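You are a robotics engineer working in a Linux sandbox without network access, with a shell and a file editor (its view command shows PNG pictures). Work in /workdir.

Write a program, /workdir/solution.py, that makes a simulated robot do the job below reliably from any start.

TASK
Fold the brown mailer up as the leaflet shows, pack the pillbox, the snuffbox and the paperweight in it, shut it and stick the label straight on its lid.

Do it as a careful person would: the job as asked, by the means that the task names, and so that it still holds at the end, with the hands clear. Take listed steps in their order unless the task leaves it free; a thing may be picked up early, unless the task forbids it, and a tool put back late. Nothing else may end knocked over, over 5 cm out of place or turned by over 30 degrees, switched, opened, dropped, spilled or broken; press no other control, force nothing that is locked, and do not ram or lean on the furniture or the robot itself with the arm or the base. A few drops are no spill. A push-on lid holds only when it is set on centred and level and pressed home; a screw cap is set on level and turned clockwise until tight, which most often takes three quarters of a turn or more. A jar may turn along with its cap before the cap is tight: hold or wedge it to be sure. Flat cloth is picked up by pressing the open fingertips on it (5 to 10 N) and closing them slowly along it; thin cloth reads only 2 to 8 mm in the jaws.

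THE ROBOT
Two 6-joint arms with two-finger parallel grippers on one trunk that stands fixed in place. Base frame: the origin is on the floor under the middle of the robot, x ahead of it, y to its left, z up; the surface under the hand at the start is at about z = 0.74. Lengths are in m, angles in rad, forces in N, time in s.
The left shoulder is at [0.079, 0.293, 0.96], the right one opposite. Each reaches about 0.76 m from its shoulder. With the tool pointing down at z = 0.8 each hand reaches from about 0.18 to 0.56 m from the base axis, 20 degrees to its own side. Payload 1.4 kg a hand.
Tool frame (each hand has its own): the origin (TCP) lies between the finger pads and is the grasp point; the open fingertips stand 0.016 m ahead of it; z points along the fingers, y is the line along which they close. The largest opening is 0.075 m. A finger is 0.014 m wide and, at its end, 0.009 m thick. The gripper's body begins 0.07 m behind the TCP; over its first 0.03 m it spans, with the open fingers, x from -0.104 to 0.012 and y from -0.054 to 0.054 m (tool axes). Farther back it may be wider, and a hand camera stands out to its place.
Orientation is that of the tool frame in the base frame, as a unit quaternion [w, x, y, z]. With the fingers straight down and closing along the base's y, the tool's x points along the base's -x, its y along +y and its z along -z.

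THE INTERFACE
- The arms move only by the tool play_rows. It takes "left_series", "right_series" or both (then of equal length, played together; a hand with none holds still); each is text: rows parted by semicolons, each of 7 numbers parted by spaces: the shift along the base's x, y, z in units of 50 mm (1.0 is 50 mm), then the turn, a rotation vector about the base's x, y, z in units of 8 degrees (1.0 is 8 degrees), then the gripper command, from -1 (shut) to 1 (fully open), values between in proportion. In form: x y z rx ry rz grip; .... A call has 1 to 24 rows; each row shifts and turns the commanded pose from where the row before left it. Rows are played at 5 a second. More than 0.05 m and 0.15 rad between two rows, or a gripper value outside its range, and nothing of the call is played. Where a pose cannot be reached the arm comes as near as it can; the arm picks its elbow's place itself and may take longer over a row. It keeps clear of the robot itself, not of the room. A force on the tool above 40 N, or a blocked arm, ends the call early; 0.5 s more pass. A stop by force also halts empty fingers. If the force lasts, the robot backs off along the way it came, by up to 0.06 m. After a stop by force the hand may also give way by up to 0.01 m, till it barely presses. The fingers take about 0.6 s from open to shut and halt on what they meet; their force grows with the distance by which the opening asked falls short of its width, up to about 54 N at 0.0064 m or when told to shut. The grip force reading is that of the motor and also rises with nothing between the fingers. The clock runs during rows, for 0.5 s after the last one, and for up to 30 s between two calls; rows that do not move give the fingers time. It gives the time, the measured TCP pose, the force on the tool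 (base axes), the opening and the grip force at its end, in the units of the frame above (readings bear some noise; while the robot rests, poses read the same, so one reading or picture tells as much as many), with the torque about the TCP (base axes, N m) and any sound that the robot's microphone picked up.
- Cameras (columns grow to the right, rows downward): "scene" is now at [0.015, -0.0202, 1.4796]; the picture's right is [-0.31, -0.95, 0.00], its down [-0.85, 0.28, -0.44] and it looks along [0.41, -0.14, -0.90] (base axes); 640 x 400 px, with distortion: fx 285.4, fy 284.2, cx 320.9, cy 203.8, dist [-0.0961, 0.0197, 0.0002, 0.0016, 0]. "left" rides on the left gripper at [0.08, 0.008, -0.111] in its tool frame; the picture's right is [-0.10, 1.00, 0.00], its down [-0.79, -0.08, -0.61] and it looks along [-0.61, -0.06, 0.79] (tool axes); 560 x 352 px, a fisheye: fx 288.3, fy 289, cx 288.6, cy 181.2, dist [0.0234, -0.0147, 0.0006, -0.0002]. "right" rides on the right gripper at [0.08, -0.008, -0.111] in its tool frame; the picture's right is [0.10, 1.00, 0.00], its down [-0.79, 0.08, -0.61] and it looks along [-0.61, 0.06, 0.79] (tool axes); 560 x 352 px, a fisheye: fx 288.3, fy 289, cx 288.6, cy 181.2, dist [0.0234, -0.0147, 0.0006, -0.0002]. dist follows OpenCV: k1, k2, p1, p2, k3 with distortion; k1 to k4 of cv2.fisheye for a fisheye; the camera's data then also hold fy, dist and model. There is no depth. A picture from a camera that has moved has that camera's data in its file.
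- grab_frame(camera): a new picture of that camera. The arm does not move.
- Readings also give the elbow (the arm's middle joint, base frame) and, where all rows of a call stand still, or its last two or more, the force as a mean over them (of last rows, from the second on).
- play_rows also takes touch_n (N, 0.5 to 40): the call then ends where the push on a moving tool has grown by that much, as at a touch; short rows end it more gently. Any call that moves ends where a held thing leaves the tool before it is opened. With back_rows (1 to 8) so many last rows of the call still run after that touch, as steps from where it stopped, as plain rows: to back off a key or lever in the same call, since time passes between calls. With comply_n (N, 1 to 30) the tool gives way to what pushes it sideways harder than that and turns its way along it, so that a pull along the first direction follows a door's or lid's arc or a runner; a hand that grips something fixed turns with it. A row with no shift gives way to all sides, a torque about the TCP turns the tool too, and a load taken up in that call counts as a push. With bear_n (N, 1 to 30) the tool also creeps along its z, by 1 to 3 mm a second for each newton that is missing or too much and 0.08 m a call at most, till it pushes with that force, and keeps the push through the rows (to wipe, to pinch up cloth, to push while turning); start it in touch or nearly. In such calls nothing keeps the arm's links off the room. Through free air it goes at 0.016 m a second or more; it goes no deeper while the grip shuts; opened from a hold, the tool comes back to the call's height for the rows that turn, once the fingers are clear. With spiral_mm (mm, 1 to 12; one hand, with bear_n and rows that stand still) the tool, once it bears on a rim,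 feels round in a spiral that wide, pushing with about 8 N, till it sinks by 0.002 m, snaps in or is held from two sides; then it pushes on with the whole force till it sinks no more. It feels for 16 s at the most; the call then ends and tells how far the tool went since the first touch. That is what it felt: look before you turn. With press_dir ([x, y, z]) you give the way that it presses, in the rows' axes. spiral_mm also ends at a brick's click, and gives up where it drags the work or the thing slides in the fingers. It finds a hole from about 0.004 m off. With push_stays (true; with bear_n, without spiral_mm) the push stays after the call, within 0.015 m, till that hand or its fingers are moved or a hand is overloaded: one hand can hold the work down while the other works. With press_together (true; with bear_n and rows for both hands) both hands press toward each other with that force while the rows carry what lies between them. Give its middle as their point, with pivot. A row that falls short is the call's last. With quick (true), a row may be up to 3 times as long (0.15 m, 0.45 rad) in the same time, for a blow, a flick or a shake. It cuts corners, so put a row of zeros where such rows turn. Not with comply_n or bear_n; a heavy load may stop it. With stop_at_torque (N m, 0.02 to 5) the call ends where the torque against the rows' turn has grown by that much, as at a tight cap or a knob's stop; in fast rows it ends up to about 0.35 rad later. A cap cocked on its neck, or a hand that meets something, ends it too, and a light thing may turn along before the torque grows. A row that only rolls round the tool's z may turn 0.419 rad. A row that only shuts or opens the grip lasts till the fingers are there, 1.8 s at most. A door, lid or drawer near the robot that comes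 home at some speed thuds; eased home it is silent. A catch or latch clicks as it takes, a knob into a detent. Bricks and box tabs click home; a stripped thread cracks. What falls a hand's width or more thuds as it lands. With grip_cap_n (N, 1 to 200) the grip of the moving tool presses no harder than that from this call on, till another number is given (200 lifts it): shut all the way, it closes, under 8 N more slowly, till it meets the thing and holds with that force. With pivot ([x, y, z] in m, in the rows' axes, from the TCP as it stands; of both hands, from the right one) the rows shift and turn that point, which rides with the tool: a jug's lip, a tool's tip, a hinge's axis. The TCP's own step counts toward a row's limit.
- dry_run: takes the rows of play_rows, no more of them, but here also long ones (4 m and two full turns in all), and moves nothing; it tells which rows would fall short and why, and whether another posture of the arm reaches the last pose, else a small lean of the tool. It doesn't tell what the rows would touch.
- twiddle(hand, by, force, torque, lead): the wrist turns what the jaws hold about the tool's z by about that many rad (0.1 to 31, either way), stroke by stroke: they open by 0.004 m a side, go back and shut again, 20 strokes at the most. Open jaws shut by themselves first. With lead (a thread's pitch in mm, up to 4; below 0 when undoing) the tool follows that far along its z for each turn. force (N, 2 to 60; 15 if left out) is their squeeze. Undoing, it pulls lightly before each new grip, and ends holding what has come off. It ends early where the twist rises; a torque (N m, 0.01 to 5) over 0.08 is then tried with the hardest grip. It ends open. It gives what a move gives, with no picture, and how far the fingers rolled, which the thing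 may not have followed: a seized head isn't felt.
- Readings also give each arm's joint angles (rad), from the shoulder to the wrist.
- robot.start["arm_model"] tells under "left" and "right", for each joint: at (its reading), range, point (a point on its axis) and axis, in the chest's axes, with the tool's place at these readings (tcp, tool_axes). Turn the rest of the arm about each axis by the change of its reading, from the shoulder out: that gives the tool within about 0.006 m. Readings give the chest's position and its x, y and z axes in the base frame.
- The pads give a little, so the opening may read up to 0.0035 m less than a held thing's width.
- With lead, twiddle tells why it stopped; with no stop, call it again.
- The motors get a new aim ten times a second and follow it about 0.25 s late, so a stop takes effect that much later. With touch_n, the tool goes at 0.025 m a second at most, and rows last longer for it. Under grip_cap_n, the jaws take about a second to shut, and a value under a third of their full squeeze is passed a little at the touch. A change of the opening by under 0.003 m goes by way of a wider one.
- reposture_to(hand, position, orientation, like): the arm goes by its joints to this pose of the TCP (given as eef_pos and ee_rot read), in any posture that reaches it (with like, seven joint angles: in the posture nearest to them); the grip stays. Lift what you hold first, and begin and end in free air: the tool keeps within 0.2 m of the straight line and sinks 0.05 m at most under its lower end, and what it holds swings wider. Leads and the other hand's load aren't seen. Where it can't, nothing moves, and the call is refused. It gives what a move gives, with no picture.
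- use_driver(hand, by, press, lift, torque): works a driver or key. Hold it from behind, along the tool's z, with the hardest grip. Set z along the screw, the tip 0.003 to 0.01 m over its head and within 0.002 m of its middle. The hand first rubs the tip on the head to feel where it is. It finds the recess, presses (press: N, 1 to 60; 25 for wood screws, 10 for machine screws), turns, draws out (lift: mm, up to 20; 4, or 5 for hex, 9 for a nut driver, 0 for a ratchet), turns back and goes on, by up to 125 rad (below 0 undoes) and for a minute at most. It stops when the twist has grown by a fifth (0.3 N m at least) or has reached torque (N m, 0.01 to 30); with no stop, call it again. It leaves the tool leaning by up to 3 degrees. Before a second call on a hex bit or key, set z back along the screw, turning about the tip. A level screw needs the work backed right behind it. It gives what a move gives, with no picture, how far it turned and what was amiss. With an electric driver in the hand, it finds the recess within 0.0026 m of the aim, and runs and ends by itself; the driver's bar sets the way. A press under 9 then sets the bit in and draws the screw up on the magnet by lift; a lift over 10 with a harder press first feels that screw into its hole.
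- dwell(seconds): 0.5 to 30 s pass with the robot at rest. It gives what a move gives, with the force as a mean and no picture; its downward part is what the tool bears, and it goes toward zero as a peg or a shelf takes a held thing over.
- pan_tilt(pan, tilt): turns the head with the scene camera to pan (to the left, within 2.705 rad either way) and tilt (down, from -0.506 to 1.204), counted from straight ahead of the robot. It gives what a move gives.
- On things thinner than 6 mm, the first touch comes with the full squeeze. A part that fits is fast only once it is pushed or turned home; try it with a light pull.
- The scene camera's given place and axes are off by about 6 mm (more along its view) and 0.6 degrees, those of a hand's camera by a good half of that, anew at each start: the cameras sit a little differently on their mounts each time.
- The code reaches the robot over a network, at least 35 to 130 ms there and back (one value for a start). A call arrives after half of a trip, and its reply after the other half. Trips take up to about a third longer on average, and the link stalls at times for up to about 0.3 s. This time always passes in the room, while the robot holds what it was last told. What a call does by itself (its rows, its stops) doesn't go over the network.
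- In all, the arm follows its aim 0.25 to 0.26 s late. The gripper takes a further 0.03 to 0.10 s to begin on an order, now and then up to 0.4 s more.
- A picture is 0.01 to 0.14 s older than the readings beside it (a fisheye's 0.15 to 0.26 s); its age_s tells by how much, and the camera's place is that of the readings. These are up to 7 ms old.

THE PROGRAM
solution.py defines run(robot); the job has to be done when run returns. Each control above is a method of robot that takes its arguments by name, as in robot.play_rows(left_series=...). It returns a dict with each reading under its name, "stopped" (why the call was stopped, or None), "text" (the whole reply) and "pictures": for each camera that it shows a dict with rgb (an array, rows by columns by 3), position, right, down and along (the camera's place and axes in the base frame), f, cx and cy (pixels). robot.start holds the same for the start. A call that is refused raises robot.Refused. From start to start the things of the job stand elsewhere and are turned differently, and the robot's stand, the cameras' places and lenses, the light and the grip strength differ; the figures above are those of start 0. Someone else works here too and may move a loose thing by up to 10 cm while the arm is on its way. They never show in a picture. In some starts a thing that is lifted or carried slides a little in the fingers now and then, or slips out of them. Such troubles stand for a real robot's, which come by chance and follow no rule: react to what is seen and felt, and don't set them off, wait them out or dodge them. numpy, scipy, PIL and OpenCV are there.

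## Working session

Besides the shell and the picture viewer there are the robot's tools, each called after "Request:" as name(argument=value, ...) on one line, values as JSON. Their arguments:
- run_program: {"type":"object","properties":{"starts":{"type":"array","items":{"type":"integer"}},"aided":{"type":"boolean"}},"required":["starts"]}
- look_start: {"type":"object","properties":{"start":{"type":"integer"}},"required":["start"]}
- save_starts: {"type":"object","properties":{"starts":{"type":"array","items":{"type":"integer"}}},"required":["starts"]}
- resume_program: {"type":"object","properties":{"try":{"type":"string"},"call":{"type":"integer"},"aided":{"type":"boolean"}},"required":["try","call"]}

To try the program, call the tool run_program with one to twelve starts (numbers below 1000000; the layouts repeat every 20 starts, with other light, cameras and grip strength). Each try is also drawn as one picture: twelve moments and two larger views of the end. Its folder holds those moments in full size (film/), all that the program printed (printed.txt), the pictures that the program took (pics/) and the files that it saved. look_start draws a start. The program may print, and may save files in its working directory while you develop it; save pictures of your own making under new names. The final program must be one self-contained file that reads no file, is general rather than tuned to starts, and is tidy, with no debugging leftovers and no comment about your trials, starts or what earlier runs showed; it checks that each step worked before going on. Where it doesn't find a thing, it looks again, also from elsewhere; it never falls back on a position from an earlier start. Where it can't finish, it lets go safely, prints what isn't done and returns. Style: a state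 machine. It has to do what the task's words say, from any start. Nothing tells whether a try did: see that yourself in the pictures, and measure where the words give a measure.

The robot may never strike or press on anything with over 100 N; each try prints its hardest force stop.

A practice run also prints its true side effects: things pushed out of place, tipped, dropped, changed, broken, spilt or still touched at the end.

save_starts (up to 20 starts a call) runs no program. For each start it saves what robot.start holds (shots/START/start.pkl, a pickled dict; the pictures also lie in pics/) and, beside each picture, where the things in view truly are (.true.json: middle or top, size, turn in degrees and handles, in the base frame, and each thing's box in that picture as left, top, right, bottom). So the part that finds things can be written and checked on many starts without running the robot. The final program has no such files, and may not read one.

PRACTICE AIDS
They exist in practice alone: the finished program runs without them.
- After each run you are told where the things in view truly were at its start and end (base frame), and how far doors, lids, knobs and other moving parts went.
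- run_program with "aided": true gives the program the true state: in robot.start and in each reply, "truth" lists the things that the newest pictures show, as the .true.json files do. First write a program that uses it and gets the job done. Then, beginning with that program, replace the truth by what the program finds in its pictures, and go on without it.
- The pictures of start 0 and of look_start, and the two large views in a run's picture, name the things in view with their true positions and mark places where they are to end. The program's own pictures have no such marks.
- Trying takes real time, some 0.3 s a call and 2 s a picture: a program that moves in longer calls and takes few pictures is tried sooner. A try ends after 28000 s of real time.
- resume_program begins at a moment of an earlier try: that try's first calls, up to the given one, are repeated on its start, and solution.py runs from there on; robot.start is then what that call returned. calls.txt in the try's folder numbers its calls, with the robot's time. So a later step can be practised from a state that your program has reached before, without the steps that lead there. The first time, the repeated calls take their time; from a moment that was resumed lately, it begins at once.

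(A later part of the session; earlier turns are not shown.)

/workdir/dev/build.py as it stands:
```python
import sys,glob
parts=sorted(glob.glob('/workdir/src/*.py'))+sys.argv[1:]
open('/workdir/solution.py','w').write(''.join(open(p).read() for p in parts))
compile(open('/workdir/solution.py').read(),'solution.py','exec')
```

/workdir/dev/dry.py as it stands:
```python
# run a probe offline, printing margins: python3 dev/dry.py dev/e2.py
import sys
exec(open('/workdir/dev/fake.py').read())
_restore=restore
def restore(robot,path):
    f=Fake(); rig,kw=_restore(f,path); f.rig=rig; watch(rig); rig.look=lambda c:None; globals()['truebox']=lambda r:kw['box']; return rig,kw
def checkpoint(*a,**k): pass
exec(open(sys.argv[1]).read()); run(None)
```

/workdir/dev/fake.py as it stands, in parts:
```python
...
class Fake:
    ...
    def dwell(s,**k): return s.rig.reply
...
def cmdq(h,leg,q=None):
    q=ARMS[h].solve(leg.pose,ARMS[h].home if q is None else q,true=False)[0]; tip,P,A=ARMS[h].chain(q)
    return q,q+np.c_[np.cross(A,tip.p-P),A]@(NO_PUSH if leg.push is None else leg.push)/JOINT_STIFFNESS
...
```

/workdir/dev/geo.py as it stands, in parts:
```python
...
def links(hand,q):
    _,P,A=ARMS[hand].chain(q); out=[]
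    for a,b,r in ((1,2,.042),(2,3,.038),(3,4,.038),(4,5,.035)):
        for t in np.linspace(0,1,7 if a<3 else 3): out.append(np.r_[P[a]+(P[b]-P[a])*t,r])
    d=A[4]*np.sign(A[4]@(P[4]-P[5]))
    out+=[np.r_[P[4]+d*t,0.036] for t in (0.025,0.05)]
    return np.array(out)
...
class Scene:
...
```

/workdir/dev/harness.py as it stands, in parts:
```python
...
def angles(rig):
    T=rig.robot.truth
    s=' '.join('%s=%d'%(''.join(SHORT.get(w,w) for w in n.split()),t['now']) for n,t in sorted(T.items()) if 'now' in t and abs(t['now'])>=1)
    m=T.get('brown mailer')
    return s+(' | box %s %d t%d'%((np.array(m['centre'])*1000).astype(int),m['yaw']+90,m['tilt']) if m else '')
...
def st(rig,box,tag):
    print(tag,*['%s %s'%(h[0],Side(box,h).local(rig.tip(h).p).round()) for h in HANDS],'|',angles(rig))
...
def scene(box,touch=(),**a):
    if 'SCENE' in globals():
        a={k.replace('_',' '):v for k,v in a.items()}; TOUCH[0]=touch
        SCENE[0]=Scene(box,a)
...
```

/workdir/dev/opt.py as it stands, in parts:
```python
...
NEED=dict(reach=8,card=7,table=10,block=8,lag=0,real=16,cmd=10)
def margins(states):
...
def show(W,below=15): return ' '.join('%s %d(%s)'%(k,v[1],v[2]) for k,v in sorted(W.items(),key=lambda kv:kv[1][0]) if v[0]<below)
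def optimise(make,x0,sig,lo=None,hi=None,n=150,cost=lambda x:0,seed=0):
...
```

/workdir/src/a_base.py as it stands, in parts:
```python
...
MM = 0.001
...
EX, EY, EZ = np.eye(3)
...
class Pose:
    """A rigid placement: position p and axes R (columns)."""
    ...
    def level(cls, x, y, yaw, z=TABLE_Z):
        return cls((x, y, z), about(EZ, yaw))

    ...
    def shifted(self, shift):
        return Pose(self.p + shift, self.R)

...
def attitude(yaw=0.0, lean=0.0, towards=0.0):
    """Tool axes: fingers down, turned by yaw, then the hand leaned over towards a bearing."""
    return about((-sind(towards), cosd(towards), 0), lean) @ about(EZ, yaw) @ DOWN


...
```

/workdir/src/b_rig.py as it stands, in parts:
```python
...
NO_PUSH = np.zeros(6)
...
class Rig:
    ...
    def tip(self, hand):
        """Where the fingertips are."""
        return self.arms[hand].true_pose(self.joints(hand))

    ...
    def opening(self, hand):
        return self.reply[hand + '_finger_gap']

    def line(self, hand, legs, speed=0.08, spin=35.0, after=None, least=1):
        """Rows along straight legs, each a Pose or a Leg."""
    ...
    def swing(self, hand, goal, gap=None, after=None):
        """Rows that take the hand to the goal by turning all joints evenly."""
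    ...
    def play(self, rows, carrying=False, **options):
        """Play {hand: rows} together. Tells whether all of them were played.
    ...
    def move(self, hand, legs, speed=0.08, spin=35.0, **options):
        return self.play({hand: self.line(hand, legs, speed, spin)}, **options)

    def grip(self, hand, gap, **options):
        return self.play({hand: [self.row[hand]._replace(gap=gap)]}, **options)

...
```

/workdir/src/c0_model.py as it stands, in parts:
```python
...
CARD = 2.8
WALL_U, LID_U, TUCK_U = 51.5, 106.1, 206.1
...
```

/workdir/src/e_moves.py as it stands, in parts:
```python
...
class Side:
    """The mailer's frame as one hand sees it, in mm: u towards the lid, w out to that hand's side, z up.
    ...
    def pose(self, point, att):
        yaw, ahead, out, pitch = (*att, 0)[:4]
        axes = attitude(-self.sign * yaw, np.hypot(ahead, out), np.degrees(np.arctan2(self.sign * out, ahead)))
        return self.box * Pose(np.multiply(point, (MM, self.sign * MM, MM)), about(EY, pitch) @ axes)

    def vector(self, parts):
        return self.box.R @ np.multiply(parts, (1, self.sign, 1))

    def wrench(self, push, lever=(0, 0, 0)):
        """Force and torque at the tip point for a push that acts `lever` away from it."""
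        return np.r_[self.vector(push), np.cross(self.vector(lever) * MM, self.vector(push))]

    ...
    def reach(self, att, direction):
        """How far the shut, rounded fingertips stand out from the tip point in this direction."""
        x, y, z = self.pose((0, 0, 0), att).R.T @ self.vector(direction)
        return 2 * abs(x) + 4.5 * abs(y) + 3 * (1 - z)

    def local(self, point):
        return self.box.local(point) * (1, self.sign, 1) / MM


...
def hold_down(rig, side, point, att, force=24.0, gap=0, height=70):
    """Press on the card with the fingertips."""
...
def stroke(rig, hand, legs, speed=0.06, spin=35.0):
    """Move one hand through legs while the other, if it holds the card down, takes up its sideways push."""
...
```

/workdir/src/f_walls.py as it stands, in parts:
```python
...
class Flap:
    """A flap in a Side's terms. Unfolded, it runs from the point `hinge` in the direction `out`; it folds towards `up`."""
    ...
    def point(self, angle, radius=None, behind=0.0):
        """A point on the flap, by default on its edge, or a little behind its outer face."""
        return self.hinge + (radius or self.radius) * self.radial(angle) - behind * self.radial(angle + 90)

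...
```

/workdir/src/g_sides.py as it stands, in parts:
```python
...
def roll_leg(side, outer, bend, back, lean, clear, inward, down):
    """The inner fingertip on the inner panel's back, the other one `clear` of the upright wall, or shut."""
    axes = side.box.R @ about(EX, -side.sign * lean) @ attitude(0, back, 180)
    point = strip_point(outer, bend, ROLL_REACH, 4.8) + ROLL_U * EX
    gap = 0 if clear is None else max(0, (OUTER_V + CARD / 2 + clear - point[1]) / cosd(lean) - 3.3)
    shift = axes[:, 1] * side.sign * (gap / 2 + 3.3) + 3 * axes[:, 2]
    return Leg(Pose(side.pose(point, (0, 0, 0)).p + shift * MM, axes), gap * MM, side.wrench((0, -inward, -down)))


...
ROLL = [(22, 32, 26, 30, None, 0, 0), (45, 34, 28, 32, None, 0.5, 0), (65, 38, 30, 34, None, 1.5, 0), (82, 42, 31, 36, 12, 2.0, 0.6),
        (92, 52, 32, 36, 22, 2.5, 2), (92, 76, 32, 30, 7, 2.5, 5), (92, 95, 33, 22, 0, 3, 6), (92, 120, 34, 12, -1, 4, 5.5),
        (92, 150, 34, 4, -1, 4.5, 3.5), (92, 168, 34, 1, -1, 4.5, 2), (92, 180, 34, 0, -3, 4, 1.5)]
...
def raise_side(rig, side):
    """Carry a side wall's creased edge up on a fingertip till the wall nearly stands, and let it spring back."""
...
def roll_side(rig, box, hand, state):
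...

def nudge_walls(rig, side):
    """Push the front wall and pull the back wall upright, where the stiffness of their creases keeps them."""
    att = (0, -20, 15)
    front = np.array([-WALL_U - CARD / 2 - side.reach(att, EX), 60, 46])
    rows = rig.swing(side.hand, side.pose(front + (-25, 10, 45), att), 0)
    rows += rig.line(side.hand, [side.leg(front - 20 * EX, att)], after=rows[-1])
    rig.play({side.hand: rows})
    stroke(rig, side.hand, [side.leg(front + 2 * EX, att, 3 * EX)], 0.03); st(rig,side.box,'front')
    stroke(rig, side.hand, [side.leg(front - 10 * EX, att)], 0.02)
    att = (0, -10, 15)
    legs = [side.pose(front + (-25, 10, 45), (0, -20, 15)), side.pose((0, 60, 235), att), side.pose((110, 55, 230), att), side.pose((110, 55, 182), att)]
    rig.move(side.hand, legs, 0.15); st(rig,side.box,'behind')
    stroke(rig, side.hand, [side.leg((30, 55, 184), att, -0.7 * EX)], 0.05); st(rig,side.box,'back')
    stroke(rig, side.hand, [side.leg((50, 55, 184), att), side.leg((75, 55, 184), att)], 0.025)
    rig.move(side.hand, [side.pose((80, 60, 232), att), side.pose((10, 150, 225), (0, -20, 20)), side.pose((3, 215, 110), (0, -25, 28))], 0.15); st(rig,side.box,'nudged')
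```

```bash
cd /workdir; python3 - <<'E'
s=open('src/g_sides.py').read()
i=s.index('def nudge_walls')
s=s[:i]+'''def nudge_walls(rig, side, back):
    """Push the front wall and pull the back wall upright, where the friction in their creases keeps them."""
    att = (0, -20, 15)
    front = np.array([-WALL_U - CARD / 2 - side.reach(att, EX), 60, 46])
    rows = rig.swing(side.hand, side.pose(front + (-25, 10, 45), att), 0)
    rows += rig.line(side.hand, [side.leg(front - 20 * EX, att)], after=rows[-1])
    rig.play({side.hand: rows})
    stroke(rig, side.hand, [side.leg(front + 2 * EX, att, 3 * EX)], 0.03); st(rig,side.box,'front')
    stroke(rig, side.hand, [side.leg(front - 12 * EX, att)], 0.02)
    hook, wing = (-10, -15, 42), Flap((WALL_U, 116, CARD / 2), EX, 108)
    behind, out = wing.point(back, behind=22), 42 * EY
    legs = [side.pose(front + (-25, 30, 45), att), side.pose((0, 165, 125), hook), side.pose(behind + out, hook), side.pose(behind, hook)]
    rig.move(side.hand, legs, 0.15); st(rig,side.box,'behind')
    stroke(rig, side.hand, [side.leg(wing.point(98, behind=7), hook, -0.7 * EX)], 0.05); st(rig,side.box,'back')
    stroke(rig, side.hand, [side.leg(wing.point(84, behind=12), hook)], 0.025)
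    rig.move(side.hand, [side.pose(wing.point(84, behind=12) + out, hook), side.pose((3, 220, 90), (0, -20, 20))], 0.15); st(rig,side.box,'nudged')
'''
open('src/g_sides.py','w').write(s)
E
cat > dev/e2.py <<'E'
def run(robot):
    rig,kw=restore(robot,'/workdir/runs/059_start16/p8.pkl'); box=goal=kw['box']
    state={'back':80,'front':80,'right back ear':88,'left back ear':88,'right front ear':92,'left front ear':92}; scene(box,('front','right wing'),**state,right_top=20)
    hand='right'; side=Side(box,hand)
    hold_down(rig,Side(box,'left'),(-6,38,3),(89,-8,32),17,0,90)
    nudge_walls(rig,side,80)
    state.update(back=90,front=88); scene(box,**state)
    raise_side(rig,side)
    checkpoint(rig,'p8',box=box)
    roll_side(rig,box,'right',state)
    def note(t): print(t,side.local(rig.tip(hand).p).round(),round(rig.opening(hand)*1000,1),rig.reply['right_grip_force'],' '.join(x for x in angles(rig).split() if x[0] in 'RBF'))
    checkpoint(rig,'p9',box=box)
    leg=roll_leg(side,92,180,34,0,-3,3,0)._replace(gap=0)
    rig.move(hand,[leg],grip_cap_n=10); note('cap')
    for f in (14,):
        rig.move(hand,[leg._replace(push=side.wrench((0.4*f,-3,-f)))]); note(f)
    rig.move(hand,[leg],grip_cap_n=200); note('hard')
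    rig.move(hand,[leg._replace(gap=0.022,push=NO_PUSH)]); note('open')
E
python3 dev/dry.py dev/e2.py 2>&1| grep -vE '^   aim' | uniq | head -40
```

```text
hold_down<run    l.card 5(body/front@22/27)
nudge_wal<run    r.block 16(cam@14/15)
stroke<nudge_wal r.block 22(cam@0/4) r.card 8(finger/front@3/4) l.card 5(body/front@0/4) real 24(body@3/4)
front l [-6. 38.  3.] r [-55.  60.  46.] | 
stroke<nudge_wal r.block 21(cam@3/4) r.card 10(finger/front@0/4) l.card 5(body/front@0/4)
move<nudge_wal   r.block 21(cam@0/13) r.card 4(finger/right wing@12/13)
behind l [-6. 38.  3.] r [ 92. 116. 104.] | 
stroke<nudge_wal r.card -3(finger/right wing@0/5) l.card 5(body/front@0/5)
back l [-6. 38.  3.] r [ 43. 116. 109.] | 
stroke<nudge_wal r.card -2(finger/right wing@4/7) l.card 5(body/front@0/7)
move<nudge_wal   
nudged l [-6. 38.  3.] r [  3. 220.  90.] | 
raise_sid<run    
stroke<raise_sid l.card -16(link@0/6)
  start [  0.    5.  -12.8]
stroke<raise_sid l.card -16(link@0/10)
mid l [-6. 38.  3.] r [  3. 187.  68.] | 
stroke<raise_sid l.card -16(link@0/10)
top l [-6. 38.  3.] r [  3.  85. 104.] | 
stroke<raise_sid l.card -16(link@0/11)
rest l [-6. 38.  3.] r [  3. 195.  63.] | 
stroke<s         r.card -2(finger/right inner@2/3) l.card -16(link@0/3)
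stroke<s         r.card 7(finger/right inner@3/4) l.card -16(link@0/4)
stroke<s         r.card 11(finger/right inner@2/3) l.card -16(link@0/3)
stroke<s         l.card -16(link@0/2)
stroke<s         r.card 5(tip/right back ear@1/2) l.card -16(link@0/2)
stroke<s         r.card 0(tip/right back ear@1/2) l.card -16(link@0/2)
stroke<s         r.card 0(tip/right back ear@0/2) l.card -16(link@0/2)
stroke<s         r.card 0(tip/right back ear@0/1) l.card -16(link@0/1) real 22(body@0/1)
stroke<s         r.card -1(tip/right back ear@0/1) l.card -16(link@0/1) real 24(body@0/1)
move<run         r.card -4(tip/right back ear@0/1) real 24(body@0/1)
cap [ 5. 93. 25.] 0.0 40.2 
move<run         r.card -4(tip/right back ear@0/4) real 24(body@0/4)
14 [ 5. 93. 25.] 0.0 40.2 
move<run         r.card -4(tip/right back ear@0/4) real 24(body@0/4)
hard [ 5. 93. 25.] 0.0 40.2 
move<run         r.card 5(body/lid@0/1) real 24(body@0/1)
open [ 5. 93. 25.] 22.0 40.2 
```

```bash
cd /workdir; cat > dev/g7.py <<'E'
exec(open('/workdir/dev/opt.py').read())
box=Pose.level(0.403,0,0); L,R=Side(box,'left'),Side(box,'right')
ears={'right back ear':88,'left back ear':88,'right front ear':92,'left front ear':92}
def sc(k,b=92,f=92):
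    return Scene(box,{'back':b,'front':f,**ears,'right outer':k[0],'right top':min(.8*k[1],92),'right inner':k[1]-min(.8*k[1],92),'left top':20})
rl=[(sc(k),roll_leg(R,*k)) for k in ROLL[4::2]]
def make(x):
    leg=L.leg((x[0],x[1],3),tuple(x[2:5]),-17*EZ,0)
    return [(s,{'left':(leg,()),'right':(r,('right outer','right top','right inner','right back ear','right front ear'))}) for s,r in rl]
x0=[-6,38,89,-8,32]
print(show(margins(make(x0))))
q=cmdq('left',L.leg((-6,38,3),(89,-8,32)))[0]; print(L.local(links('left',q)[:,:3]).round()[-10:])
for seed in (0,1): optimise(make,x0,[8,8,12,5,5],lo=[-30,10,30,-40,0],hi=[30,70,130,20,50],n=70,seed=seed)
E
time python3 dev/g7.py
```

```text
l.card -21(link@0) r.card -1(body/tuck@1) real 24(body@3)
[[-81. 129. 278.]
 [-58. 114. 246.]
 [-58. 114. 246.]
 [-29.  96. 221.]
 [ -1.  78. 196.]
 [ -1.  78. 196.]
 [-14.  78. 173.]
 [-26.  78. 150.]
 [ 18.  65. 207.]
 [ 37.  53. 218.]]
best -10.6 [  0.  31.  94. -17.  32.] r.card -1(body/tuck@1) l.card 0(body/front@0) l.lag 3(@0) real 20(body@3)
best -9.8 [ -1.  44.  95. -16.  29.] r.card -1(body/tuck@1) l.card 1(finger/front@0) l.lag 8(@0) real 24(body@2)
real	0m13.809s
user	0m13.609s
sys	0m0.440s
```

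```bash
cd /workdir; ls runs/060_start16 runs/060_start16/film; cat runs/060_start16/printed.txt | tail -32
```

```text
runs/060_start16:
calls.txt
film
film.png
p8.pkl
p9.pkl
pics
printed.txt
solution.py

runs/060_start16/film:
00_378s.png
01_378s.png
02_398s.png
03_398s.png
04_421s.png
05_421s.png
06_442s.png
07_442s.png
08_466s.png
09_466s.png
10_478s.png
11_478s.png
  start [ -0.6   1.8 -13.8]
mid l [-10.  39.   1.] r [ -0. 179.  65.] | B=79 F=80 LBe=88 LFe=93 RBe=86 RFe=93 Ri=7 Ro=20 Rt=40 | box [399  -2 741] 0 t0
top l [-10.  40.   1.] r [ -1.  80. 101.] | B=79 F=80 LBe=88 LFe=93 RFe=93 Ri=6 Ro=82 Rt=38 | box [399  -2 741] 0 t0
rest l [-10.  40.   1.] r [  2. 192.  62.] | B=79 F=80 LBe=88 LFe=93 Lt=9 RFe=93 Ri=1 Ro=42 Rt=22 | box [399  -2 741] 0 t0
CHECKPOINT p8 call 194
   aim [  4. 176.  43.] is [  4. 176.  42.] B=79 F=80 LBe=88 LFe=93 RBe=86 RFe=93 Ri=1 Ro=42 Rt=22 | box [399  -2 741] 0 t0
   aim [  4. 151.  69.] is [  3. 150.  66.] B=79 F=80 LBe=88 LFe=93 RBe=86 RFe=93 Ri=1 Ro=50 Rt=22 | box [399  -2 741] 0 t0
   aim [  4. 121.  82.] is [  2. 118.  81.] B=79 F=80 LBe=88 LFe=93 RBe=86 RFe=93 Ri=1 Ro=72 Rt=24 | box [399  -2 741] 0 t0
   aim [  5. 101.  77.] is [ 1. 99. 77.] B=79 F=80 LBe=88 LFe=93 RBe=89 RFe=93 Ri=2 Ro=88 Rt=30 | box [399  -2 741] 0 t0
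   aim [ 5. 97. 60.] is [ 1. 90. 61.] B=79 F=80 LBe=88 LFe=93 RBe=90 RFe=93 Ri=9 Ro=90 Rt=48 | box [399  -2 741] 0 t0
   aim [ 5. 86. 55.] is [-0. 85. 50.] B=80 F=80 LBe=88 LFe=93 RBe=90 RFe=93 Ri=25 Ro=90 Rt=62 | box [399  -2 741] 0 t0
   aim [ 5. 81. 48.] is [-1. 82. 43.] B=80 F=80 LBe=88 LFe=93 RBe=90 RFe=93 Ri=47 Ro=90 Rt=64 | box [399  -2 741] 0 t0
   aim [ 5. 82. 38.] is [-1. 82. 34.] B=80 F=80 LBe=88 LFe=93 RBe=90 RFe=93 Ri=69 Ro=90 Rt=65 | box [399  -2 741] 0 t0
   aim [ 5. 87. 30.] is [ 0. 85. 28.] B=81 F=80 LBe=88 LFe=93 RBe=90 RFe=92 Ri=90 Ro=90 Rt=64 | box [399  -2 741] 0 t0
   [call 204] stopped in row 1 (right hand): the held thing left the tool; the commanded pose is now the measured one ['stopped in row 1 (right hand): the held thing left the tool; the commanded pose is now the measured one']
   aim [ 5. 91. 26.] is [ 1. 88. 26.] B=81 F=80 LBe=88 LFe=93 RBe=91 RFe=92 Ri=105 Ro=90 Rt=62 | box [399  -1 741] -1 t0
   aim [ 5. 93. 25.] is [ 1. 92. 25.] B=81 F=80 LBe=88 LFe=93 RBe=89 RFe=89 Ri=115 Ro=90 Rt=64 | box [399  -1 741] -1 t0
rolled l [-10.  38.   0.] r [ 1. 92. 25.] | B=81 F=80 LBe=88 LFe=93 RBe=89 RFe=89 Ri=115 Ro=90 Rt=64 | box [399  -1 741] -1 t0
0.0089
CHECKPOINT p9 call 207
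```

View /workdir/runs/060_start16/film.png

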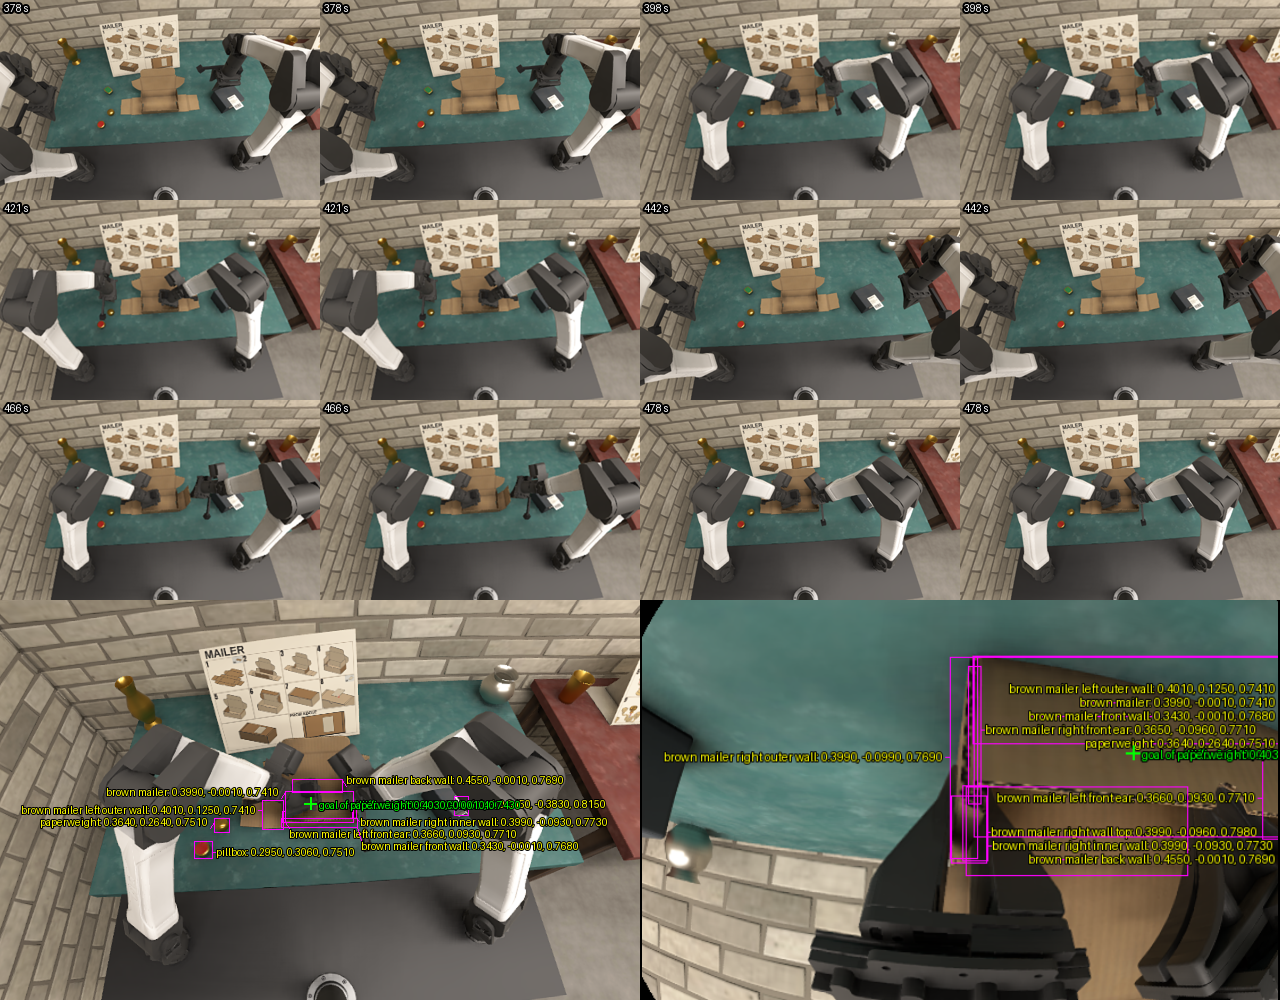

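```bash
cd /workdir; cat > dev/g7.py <<'E'
exec(open('/workdir/dev/opt.py').read())
box=Pose.level(0.403,0,0); L,R=Side(box,'left'),Side(box,'right')
ears={'right back ear':88,'left back ear':88,'right front ear':92,'left front ear':92}
def sc(k,b=92,f=90):
    return Scene(box,{'back':b,'front':f,**ears,'right outer':k[0],'right top':min(.8*k[1],92),'right inner':k[1]-min(.8*k[1],92),'left top':20})
T=('right outer','right top','right inner','right back ear','right front ear')
for db in (0,3,6):
    print(db,show(margins([(sc(k),{'right':(roll_leg(R,k[0],k[1],k[2]+db,*k[3:]),T)}) for k in ROLL[4::2]])))
rl=[(sc(k),roll_leg(R,k[0],k[1],k[2]+3,*k[3:])) for k in ROLL[8::2]]
NEED['card']=5
def make(x):
    leg=L.leg((x[0],x[1],3),tuple(x[2:5]),-15*EZ,0)
    return [(s,{'left':(leg,()),'right':(r,T)}) for s,r in rl]
import sys
for x0 in ([0,44,95,-16,29],[10,55,70,-20,20],[10,50,110,-15,25]):
    optimise(make,x0,[8,8,12,5,5],lo=[-30,10,0,-40,0],hi=[35,75,130,20,50],n=130)
E
time python3 dev/g7.py
```

```text
0 r.card -1(body/tuck@1)
3 r.card 2(finger/right outer@3)
6 r.card 2(finger/right outer@3)
best -5.6 [ -2.  43.  96. -15.  29.] l.card 2(body/front@0) r.card 2(finger/right outer@1) real 23(body@1) l.lag 12(@0)
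best -7.2 [ -0.  57.  70. -20.  24.] l.card 0(finger/front@0) r.card 2(finger/right outer@1) real 19(body@0)
best -7.5 [ 14.  50. 107. -17.  24.] l.card 0(finger/left front ear@0) r.card 2(finger/right outer@1) real 16(links@1) l.lag 13(@0)
real	0m20.262s
user	0m19.995s
sys	0m0.512s
```

```bash
cd /workdir; sed -i 's/(-6,38,3),(89,-8,32),17,0,90/(-1,43,3),(96,-15,29),16,0,90/' dev/e2.py; python3 - <<'E'
s=open('src/g_sides.py').read()
s=s.replace("attitude(0, back, 180)","attitude(0, back + 3, 180)")
open('src/g_sides.py','w').write(s)
E
python3 dev/dry.py dev/e2.py 2>&1| grep -E 'real|other|card|block|table' | uniq | head -20; python3 dev/build.py dev/harness.py dev/e2.py
```

```text
hold_down<run    l.card 0(body/front@22/26)
nudge_wal<run    r.block 16(cam@14/15)
stroke<nudge_wal r.block 22(cam@0/4) r.card 8(finger/front@3/4) l.card 0(body/front@0/4)
stroke<nudge_wal r.block 21(cam@3/4) r.card 10(finger/front@0/4) l.card 0(body/front@0/4)
move<nudge_wal   r.block 21(cam@0/13) r.card 4(finger/right wing@12/13)
stroke<nudge_wal r.card -3(finger/right wing@0/5) l.card 0(body/front@0/5)
stroke<nudge_wal r.card -2(finger/right wing@4/7) l.card 0(body/front@0/7)
stroke<raise_sid l.card 1(body/front@0/6)
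stroke<raise_sid l.card 1(body/front@0/10)
stroke<raise_sid l.card 1(body/front@0/11)
stroke<s         r.card -2(finger/right inner@2/3) l.card 1(body/front@0/3)
stroke<s         r.card 6(finger/right inner@3/4) l.card 1(body/front@0/4)
stroke<s         r.card 10(finger/right inner@2/3) l.card 1(body/front@0/3)
stroke<s         l.card 1(body/front@0/2)
stroke<s         r.card 4(tip/right back ear@1/2) l.card 1(body/front@0/2)
stroke<s         r.card 0(tip/right back ear@1/2) l.card 1(body/front@0/2)
stroke<s         r.card 0(tip/right back ear@0/2) l.card 1(body/front@0/2) real 23(body@1/2)
stroke<s         r.card 0(tip/right back ear@0/1) l.card 1(body/front@0/1) real 23(body@0/1)
stroke<s         r.card -1(tip/right back ear@0/1) l.card 1(body/front@0/1) real 23(body@0/1)
move<run         r.card -4(tip/right back ear@0/1) real 23(body@0/1)
```

Request:
resume_program(try="059_start16", call=186, aided=true)

```text
start 16: the program ran to its end; ended at 495 s after 30 calls; force stops 0; side effects: parcel box is still touched; parcel box right inner is still touched; picture: runs/062_start16/film.png
truly, at the start (base frame, m): brown mailer middle [0.369, -0.034, 0.741], turned -101.0 degrees; pillbox middle [0.295, 0.306, 0.751], turned -124.0 degrees; brown mailer inside top [0.373, -0.035, 0.743], turned -101.0 degrees; snuffbox middle [0.502, 0.289, 0.751], turned -43.0 degrees; paperweight middle [0.364, 0.264, 0.751], turned -109.0 degrees; label middle [0.346, -0.382, 0.815], turned -68.0 degrees; label feeder middle [0.388, -0.365, 0.777], turned -68.0 degrees; brown mailer left front ear middle [0.316, 0.096, 0.741], turned to -0.0 degrees (shut 90.0, open 0.0); brown mailer left inner wall middle [0.406, 0.149, 0.741], turned to -0.0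 degrees (shut 90.0, open 0.0); brown mailer left wall top middle [0.4, 0.12, 0.741], turned to -0.0 degrees (shut 90.0, open 0.0); brown mailer left outer wall middle [0.394, 0.09, 0.741], turned to -0.0 degrees (shut 90.0, open 0.0); brown mailer front wall middle [0.292, -0.018, 0.741], turned to 0.0 degrees (shut 90.0, open 0.0); brown mailer left back ear middle [0.469, 0.066, 0.741], turned to 0.0 degrees (shut 90.0, open 0.0); brown mailer right inner wall middle [0.333, -0.217, 0.741], turned to 0.0 degrees (shut 90.0, open 0.0); brown mailer back wall middle [0.447, -0.049, 0.741], turned to -0.0 degrees (shut 90.0, open 0.0); brown mailer right wall top middle [0.339, -0.188, 0.741], turned to -0.0 degrees (shut 90.0, open 0.0)
truly, at the end (base frame, m): brown mailer middle [0.4, -0.001, 0.741], turned -90.0 degrees; pillbox middle [0.295, 0.306, 0.751], turned -124.0 degrees; brown mailer inside top [0.404, -0.001, 0.743], turned -90.0 degrees; snuffbox middle [0.502, 0.289, 0.751], turned -43.0 degrees; paperweight middle [0.364, 0.264, 0.751], turned -109.0 degrees; label middle [0.345, -0.383, 0.815], turned -68.0 degrees; brown mailer right inner wall middle [0.4, -0.087, 0.773], turned to 92.4 degrees (shut 90.0, open 0.0); brown mailer right outer wall middle [0.4, -0.1, 0.769], turned to 88.6 degrees (shut 90.0, open 0.0); brown mailer right front ear middle [0.369, -0.097, 0.769], turned to 89.3 degrees (shut 90.0, open 0.0); brown mailer right wall top middle [0.4, -0.097, 0.798], turned to 73.0 degrees (shut 90.0, open 0.0); brown mailer right back ear middle [0.43, -0.096, 0.768], turned to 89.3 degrees (shut 90.0, open 0.0); brown mailer left front ear middle [0.368, 0.092, 0.769], turned to 93.1 degrees (shut 90.0, open 0.0); brown mailer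 left back ear middle [0.429, 0.095, 0.768], turned to 88.2 degrees (shut 90.0, open 0.0); brown mailer front wall middle [0.346, -0.002, 0.769], turned to 85.8 degrees (shut 90.0, open 0.0); brown mailer back wall middle [0.452, -0.001, 0.769], turned to 88.2 degrees (shut 90.0, open 0.0); brown mailer left outer wall middle [0.399, 0.125, 0.742], turned to 0.1 degrees (shut 90.0, open 0.0)
truly, parts that move: brown mailer left front ear turns from 90 (shut) to 0 (open) degrees: -0 at the start, -0 to 93.1 on the way, 93.1 at the end; brown mailer left inner wall turns from 90 (shut) to 0 (open) degrees: -0 at the start, -1.6 to -0 on the way, -1.6 at the end; brown mailer left wall top turns from 90 (shut) to 0 (open) degrees: -0 at the start, -0 to 9.7 on the way, 9.7 at the end; brown mailer left outer wall turns from 90 (shut) to 0 (open) degrees: -0 at the start, -0 to 0.1 on the way, 0.1 at the end; brown mailer front wall turns from 90 (shut) to 0 (open) degrees: 0 at the start, 0 to 92.9 on the way, 85.8 at the end; brown mailer left back ear turns from 90 (shut) to 0 (open) degrees: 0 at the start, 0 to 88.2 on the way, 88.2 at the end; brown mailer right inner wall turns from 90 (shut) to 0 (open) degrees: 0 at the start, -1.4 to 110.8 on the way, 92.4 at the end; brown mailer back wall turns from 90 (shut) to 0 (open) degrees: -0 at the start, -0 to 92.7 on the way, 88.2 at the end
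] r [-53.  56.  47.] | B=79 F=92 LBe=88 LFe=93 Lt=9 RBe=86 RFe=93 | box [399  -2 741] 0 t0
behind l [-5. 45.  1.] r [ 92. 115. 105.] | B=80 F=85 LBe=88 LFe=93 Lt=9 RBe=86 | box [399  -2 741] 0 t0
back l [-5. 45.  0.] r [ 46. 117. 106.] | B=92 F=85 LBe=88 LFe=93 Lt=9 lid=4 RBe=86 Rlidw=13 | box [399  -2 741] 0 t0
nudged l [-5. 45.  0.] r [  2. 220.  88.] | B=89 F=85 LBe=88 LFe=93 Lt=9 lid=3 Ri=-1 Rt=20 | box [399  -2 741] 0 t0
  start [ -1.4   1.9 -13.8]
mid l [-5. 44.  1.] r [ -1. 178.  65.] | B=89 F=85 LBe=88 LFe=93 RFe=93 Ri=6 Rlidw=1 Ro=20 Rt=40 | box [399  -2 741] 0 t0
top l [-5. 45.  0.] r [ -3.  81. 100.] | B=88 F=85 LBe=88 LFe=93 RFe=93 Ri=6 Rlidw=1 Ro=81 Rt=38 | box [399  -2 741] 0 t0
rest l [-5. 45.  0.] r [  1. 191.  60.] | B=88 F=85 LBe=88 LFe=93 Lt=9 Ri=1 Rlidw=1 Ro=42 Rt=22 | box [399  -2 741] 0 t0
CHECKPOINT p8 call 201
   aim [  4. 176.  43.] is [  3. 177.  40.] B=88 F=85 LBe=88 LFe=93 RBe=86 RFe=93 Ri=1 Ro=42 Rt=22 | box [399  -2 741] 0 t0
   aim [  5. 151.  69.] is [  2. 150.  67.] B=88 F=85 LBe=88 LFe=93 RFe=93 Ri=1 Rlidw=1 Ro=50 Rt=22 | box [399  -2 741] 0 t0
   aim [  5. 121.  82.] is [  2. 119.  79.] B=88 F=85 LBe=88 LFe=93 RFe=93 Ri=1 Rlidw=1 Ro=71 Rt=25 | box [399  -2 741] 0 t0
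   aim [  5. 101.  77.] is [ 1. 98. 75.] B=88 F=85 LBe=88 LFe=93 RBe=89 RFe=93 Ri=3 Rlidw=1 Ro=88 Rt=31 | box [399  -2 741] 0 t0
   aim [ 5. 97. 60.] is [ 1. 91. 59.] B=88 F=85 LBe=88 LFe=93 RBe=90 RFe=93 Ri=9 Rlidw=1 Ro=90 Rt=50 | box [399  -2 741] 0 t0
   aim [ 5. 86. 55.] is [-1. 84. 47.] B=88 F=85 LBe=88 LFe=93 RBe=90 RFe=93 Ri=11 Rlidw=1 Ro=90 Rt=79 | box [399  -2 741] 0 t0
   aim [ 5. 81. 48.] is [-6. 82. 39.] B=88 F=86 LBe=88 LFe=93 RBe=90 RFe=92 Ri=15 Ro=90 Rt=97 | box [399  -2 741] 0 t0
   aim [ 5. 82. 39.] is [-5. 83. 31.] B=88 F=86 LBe=88 LFe=93 RBe=90 RFe=92 Ri=36 Ro=90 Rt=98 | box [399  -2 741] 0 t0
   aim [ 5. 87. 30.] is [-3. 84. 26.] B=88 F=86 LBe=88 LFe=93 RBe=90 RFe=91 Ri=51 Ro=90 Rt=98 | box [399  -2 741] 0 t0
   aim [ 5. 91. 26.] is [-2. 87. 26.] B=88 F=85 LBe=88 LFe=93 RBe=89 RFe=89 Ri=62 Ro=90 Rt=96 | box [399  -2 741] 0 t0
   aim [ 5. 93. 25.] is [-2. 88. 26.] B=88 F=85 LBe=88 LFe=93 RBe=90 RFe=90 Ri=69 Ro=90 Rt=91 | box [399  -2 741] 0 t0
CHECKPOINT p9 call 212
cap [-2. 88. 26.] 19.7 12.5 B=88 F=85 RBe=89 RFe=90 Ri=69 Ro=90 Rt=90
14 [-1. 90. 25.] 20.0 12.7 B=88 F=85 RBe=90 RFe=90 Ri=70 Ro=90 Rt=90
hard [-1. 92. 26.] 8.2 53.5 B=88 F=85 RBe=90 RFe=90 Ri=110 Ro=90 Rt=69
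open [ 1. 93. 25.] 22.3 0.8 B=88 F=85 RBe=89 RFe=89 Ri=92 Ro=88 Rt=73
```

```bash
cd /workdir
cat > dev/e2.py <<'E'
def run(robot):
    rig,kw=restore(robot,'/workdir/runs/062_start16/p9.pkl'); box=goal=kw['box']
    hand='right'; side=Side(box,hand)
    def note(t):
        T=rig.robot.truth
        print(t,side.local(rig.tip(hand).p).round(1),round(rig.opening(hand)*1000,1),rig.reply['right_grip_force'],[T[n]['now'] if n in T else None for n in ('right outer wall','right wall top','right inner wall')])
    def leg(back=34,lean=0,down=0,dz=0):
        l=roll_leg(side,92,180,back,lean,None,0,down)
        return l._replace(pose=l.pose.shifted(side.vector((0,2,dz))*MM),gap=0)
    rig.move(hand,[leg()],grip_cap_n=200); rig.grip(hand,0); note('hard')
    checkpoint(rig,'p10',box=box)
    for cap in (20,10):
        rig.grip(hand,0,grip_cap_n=cap); rig.robot.dwell(seconds=1); rig.grip(hand,0); note('cap %d'%cap)
        rig.move(hand,[leg(down=16)]); note('down')
        rig.move(hand,[leg(42,down=16),leg(34,down=16),leg(42,down=16),leg(34,down=16)]); note('wiggle')
        rig.move(hand,[leg(34,-8,down=8)]); note('roll in')
        rig.move(hand,[leg(34,6,down=8)]); note('roll out')
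        rig.move(hand,[leg()]); note('free')
E
python3 dev/build.py dev/harness.py dev/e2.py
```

```text
(no output)
```

Request:
resume_program(try="062_start16", call=212, aided=true)

```text
start 16: the program ran to its end; ended at 516 s after 18 calls; force stops 0; side effects: parcel box is still touched; parcel box right side is still touched; parcel box right inner is still touched; picture: runs/063_start16/film.png
truly, at the start (base frame, m): brown mailer middle [0.369, -0.034, 0.741], turned -101.0 degrees; pillbox middle [0.295, 0.306, 0.751], turned -124.0 degrees; brown mailer inside top [0.373, -0.035, 0.743], turned -101.0 degrees; snuffbox middle [0.502, 0.289, 0.751], turned -43.0 degrees; paperweight middle [0.364, 0.264, 0.751], turned -109.0 degrees; label middle [0.346, -0.382, 0.815], turned -68.0 degrees; label feeder middle [0.388, -0.365, 0.777], turned -68.0 degrees; brown mailer left front ear middle [0.316, 0.096, 0.741], turned to -0.0 degrees (shut 90.0, open 0.0); brown mailer left inner wall middle [0.406, 0.149, 0.741], turned to -0.0 degrees (shut 90.0, open 0.0); brown mailer left wall top middle [0.4, 0.12, 0.741], turned to -0.0 degrees (shut 90.0, open 0.0); brown mailer left outer wall middle [0.394, 0.09, 0.741], turned to -0.0 degrees (shut 90.0, open 0.0); brown mailer front wall middle [0.292, -0.018, 0.741], turned to 0.0 degrees (shut 90.0, open 0.0); brown mailer left back ear middle [0.469, 0.066, 0.741], turned to 0.0 degrees (shut 90.0, open 0.0); brown mailer right inner wall middle [0.333, -0.217, 0.741], turned to 0.0 degrees (shut 90.0, open 0.0); brown mailer back wall middle [0.447, -0.049, 0.741], turned to -0.0 degrees (shut 90.0, open 0.0); brown mailer right wall top middle [0.339, -0.188, 0.741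], turned to -0.0 degrees (shut 90.0, open 0.0)
truly, at the end (base frame, m): brown mailer middle [0.393, -0.007, 0.744], turned -89.0 degrees; pillbox middle [0.295, 0.306, 0.751], turned -124.0 degrees; brown mailer inside top [0.397, -0.007, 0.745], turned -89.0 degrees; snuffbox middle [0.502, 0.289, 0.751], turned -43.0 degrees; paperweight middle [0.364, 0.264, 0.751], turned -109.0 degrees; label middle [0.345, -0.383, 0.815], turned -68.0 degrees; brown mailer right front ear middle [0.362, -0.102, 0.775], turned to 89.8 degrees (shut 90.0, open 0.0); brown mailer right outer wall middle [0.394, -0.105, 0.774], turned to 90.1 degrees (shut 90.0, open 0.0); brown mailer right inner wall middle [0.394, -0.098, 0.775], turned to 98.5 degrees (shut 90.0, open 0.0); brown mailer right wall top middle [0.394, -0.1, 0.801], turned to 82.0 degrees (shut 90.0, open 0.0); brown mailer right back ear middle [0.424, -0.101, 0.773], turned to 89.6 degrees (shut 90.0, open 0.0); brown mailer left front ear middle [0.36, 0.087, 0.77], turned to 93.0 degrees (shut 90.0, open 0.0); brown mailer left back ear middle [0.422, 0.09, 0.768], turned to 88.1 degrees (shut 90.0, open 0.0); brown mailer front wall middle [0.338, -0.007, 0.771], turned to 82.6 degrees (shut 90.0, open 0.0); brown mailer back wall middle [0.446, -0.006, 0.771], turned to 87.9 degrees (shut 90.0, open 0.0); brown mailer left outer wall middle [0.392, 0.119, 0.742], turned to 1.5 degrees (shut 90.0, open 0.0)
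truly, parts that move: brown mailer left front ear turns from 90 (shut) to 0 (open) degrees: -0 at the start, -0 to 93.1 on the way, 93 at the end; brown mailer left inner wall turns from 90 (shut) to 0 (open) degrees: -0 at the start, -1.6 to -0 on the way, -1.6 at the end; brown mailer left wall top turns from 90 (shut) to 0 (open) degrees: -0 at the start, -0 to 9.7 on the way, 9.7 at the end; brown mailer left outer wall turns from 90 (shut) to 0 (open) degrees: -0 at the start, -0 to 1.6 on the way, 1.5 at the end; brown mailer front wall turns from 90 (shut) to 0 (open) degrees: 0 at the start, 0 to 92.9 on the way, 82.6 at the end; brown mailer left back ear turns from 90 (shut) to 0 (open) degrees: 0 at the start, 0 to 88.2 on the way, 88.1 at the end; brown mailer right inner wall turns from 90 (shut) to 0 (open) degrees: 0 at the start, -1.4 to 102 on the way, 98.5 at the end; brown mailer back wall turns from 90 (shut) to 0 (open) degrees: -0 at the start, -0 to 92.7 on the way, 87.9 at the end
hard [-1.2 89.8 26. ] 17.2 39.6 [90.5, 83.9, 79.8]
CHECKPOINT p10 call 214
cap 20 [-0.9 90.  26.1] 17.2 21.9 [90.4, 81.4, 83.5]
down [-3.3 92.4 23.2] 17.3 21.6 [90.6, 80.3, 85.1]
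wiggle [-10.3  98.6   5.5] 9.3 20.5 [90.4, 78.3, 102.0]
   [call 220] None ['heard: click']
roll in [-12.4  96.6   7.4] 13.2 24.9 [90.5, 80.3, 100.1]
roll out [-11.3  97.4   6.5] 10.5 23.9 [89.5, 80.1, 99.1]
free [-11.6  97.5  12.3] 9.2 16.4 [90.0, 80.5, 99.9]
cap 10 [-11.7  98.1  10.8] 9.2 11.6 [90.4, 80.5, 99.9]
down [-16.7 100.4   4.8] 9.3 12.1 [90.4, 80.5, 99.9]
wiggle [-15.5 101.8   2.8] 9.3 9.1 [90.4, 81.5, 98.9]
roll in [-15.7 101.2   6. ] 14.9 13.4 [90.5, 81.5, 98.9]
roll out [-14.8 100.9   4.4] 9.8 32.9 [89.5, 81.7, 98.5]
free [-13.2  99.9  10. ] 9.3 28.1 [90.1, 82.0, 98.5]
```

```bash
cd /workdir; sed -n '/^def run/,$p' runs/059_start16/solution.py; cat runs/059_start16/printed.txt
```

```text
def run(robot):
    rig,kw=restore(robot,'/workdir/runs/054_start16/p7.pkl'); box=goal=kw['box']
    state={'back':80,'front':80,'right back ear':88,'left back ear':88,'right front ear':92,'left front ear':92}; scene(box,**state)
    K1=[(3,0,5.3,-3),(8,0.3,5.3,-8),(14,1,5.3,-14),(21,2.5,5.3,-20),(29,3.3,5.3,-22),(37,3.5,5.3,-18),(46,3.5,5,-8),(58,4,4,6),(72,5,2,16),(86,6,1,24),(100,6,0.4,24)]
    K2=[(a,c,b,0) if a<50 else (a,c,b,l) for a,c,b,l in K1]
    for hand,K in (('right',K1),('left',K2)):
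        hold_down(rig, Side(box, OTHER[hand]), (-6, 38, 3), (89, -8, 32), 17, 0, 90)
        attempt(rig,box,hand,K,(0,-20,0),3)
        rig.play({OTHER[hand]: let_up(rig, OTHER[hand], 0.12 * EZ)}); park(rig)
    checkpoint(rig,'p8',box=box)
right land [-3.3 11.6 -1.2] start [-0.5  5.7 -1.2]
    [-0.4 -0.4 -1. ] Ri=7 Ro=4 Rt=7
    [-0.4 -1.7 -1.1] Ri=14 Ro=7 Rt=23
    [ -0.2 -10.2  -3.9] Ri=14 Ro=4 Rt=48
    [  1.2 -21.6  -4.8] Ri=-1 Rt=20
    [-4.1 -5.5 -2. ] 
rest l [-10.  40.   1.] r [  2. 195.  72.] | B=79 F=80 LBe=88 LFe=93 Ri=-1 Rt=20 | box [398  -2 741] 1 t0
left land [-2.2 11.2 -1.2] start [-1.5  6.2 -1.1]
    [ 0.3 -0.5 -0.8] Li=7 Lo=5 Lt=7
    [ 0.4 -2.1 -0.4] Li=14 Lo=9 Lt=22
    [ 0.2 -6.5 -1.7] Li=14 Lo=11 Lt=35
    [  1.  -15.5  -2.8] Li=-1 Lt=11
    [-2.5 -4.7 -0.1] 
rest l [  3. 196.  74.] r [-10.  39.   1.] | B=79 F=80 Li=-1 Lt=11 RBe=86 RFe=93 Rt=20 | box [398  -2 741] 0 t0
CHECKPOINT p8 call 186
```

```bash
cd /workdir; sed -n '/^def attempt/,/^def run/p' runs/059_start16/solution.py
```

```text
def attempt(rig,box,hand,keys,att0,rub):
    side=Side(box,hand); flap=Flap((ROLL_U,OUTER_V,1.4),EY,TIP_V+2-OUTER_V); att=att0
    rig.play({hand: rig.swing(hand, side.pose((ROLL_U, 235, 60), att), 0)})
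    foot=flap.point(0)*(1,1,0)+side.reach(att,-EY)*EY+(side.reach(att,-EZ)-0.3)*EZ
    d=-1.2*EZ
    stroke(rig,hand,[side.leg(foot+6*EY+10*EZ,att),side.leg(foot+3*EY,att,d)],0.04); a=side.local(rig.tip(hand).p)-flap.point(0)
    stroke(rig,hand,[side.leg(foot-2*EY,att,d-3*EY),side.leg(foot-EY,att,d-4.5*EY+rub*EX),side.leg(foot-EY,att,d-4.5*EY-rub*EX),side.leg(foot-EY,att,d-4.5*EY)],0.04)
    off=side.local(rig.tip(hand).p)-flap.point(0); print(hand,'land',a,'start',off)
    legs=[side.leg(flap.point(a,flap.radius-c)+off,(0,-20-max(0,a-46)/5,lean),flap.push(a,1.6*min(1,a/20),bite)) for a,c,bite,lean in keys]
    for part in (legs[:3],legs[3:5],legs[5:6],legs[6:7],legs[7:]):
        stroke(rig,hand,part); print('   ',(side.local(rig.tip(hand).p)-side.local(rig.aimed(hand).p)).round(1),' '.join(x for x in angles(rig).split() if x[:2] in (hand[0].upper()+k for k in 'oti')))
    stroke(rig, hand, [leg._replace(push=NO_PUSH) for leg in legs[-2:-6:-1]] + [legs[-5].pose.shifted(side.vector((0, 12, -8)) * MM)], 0.1); st(rig,box,'rest')
def run(robot):
```

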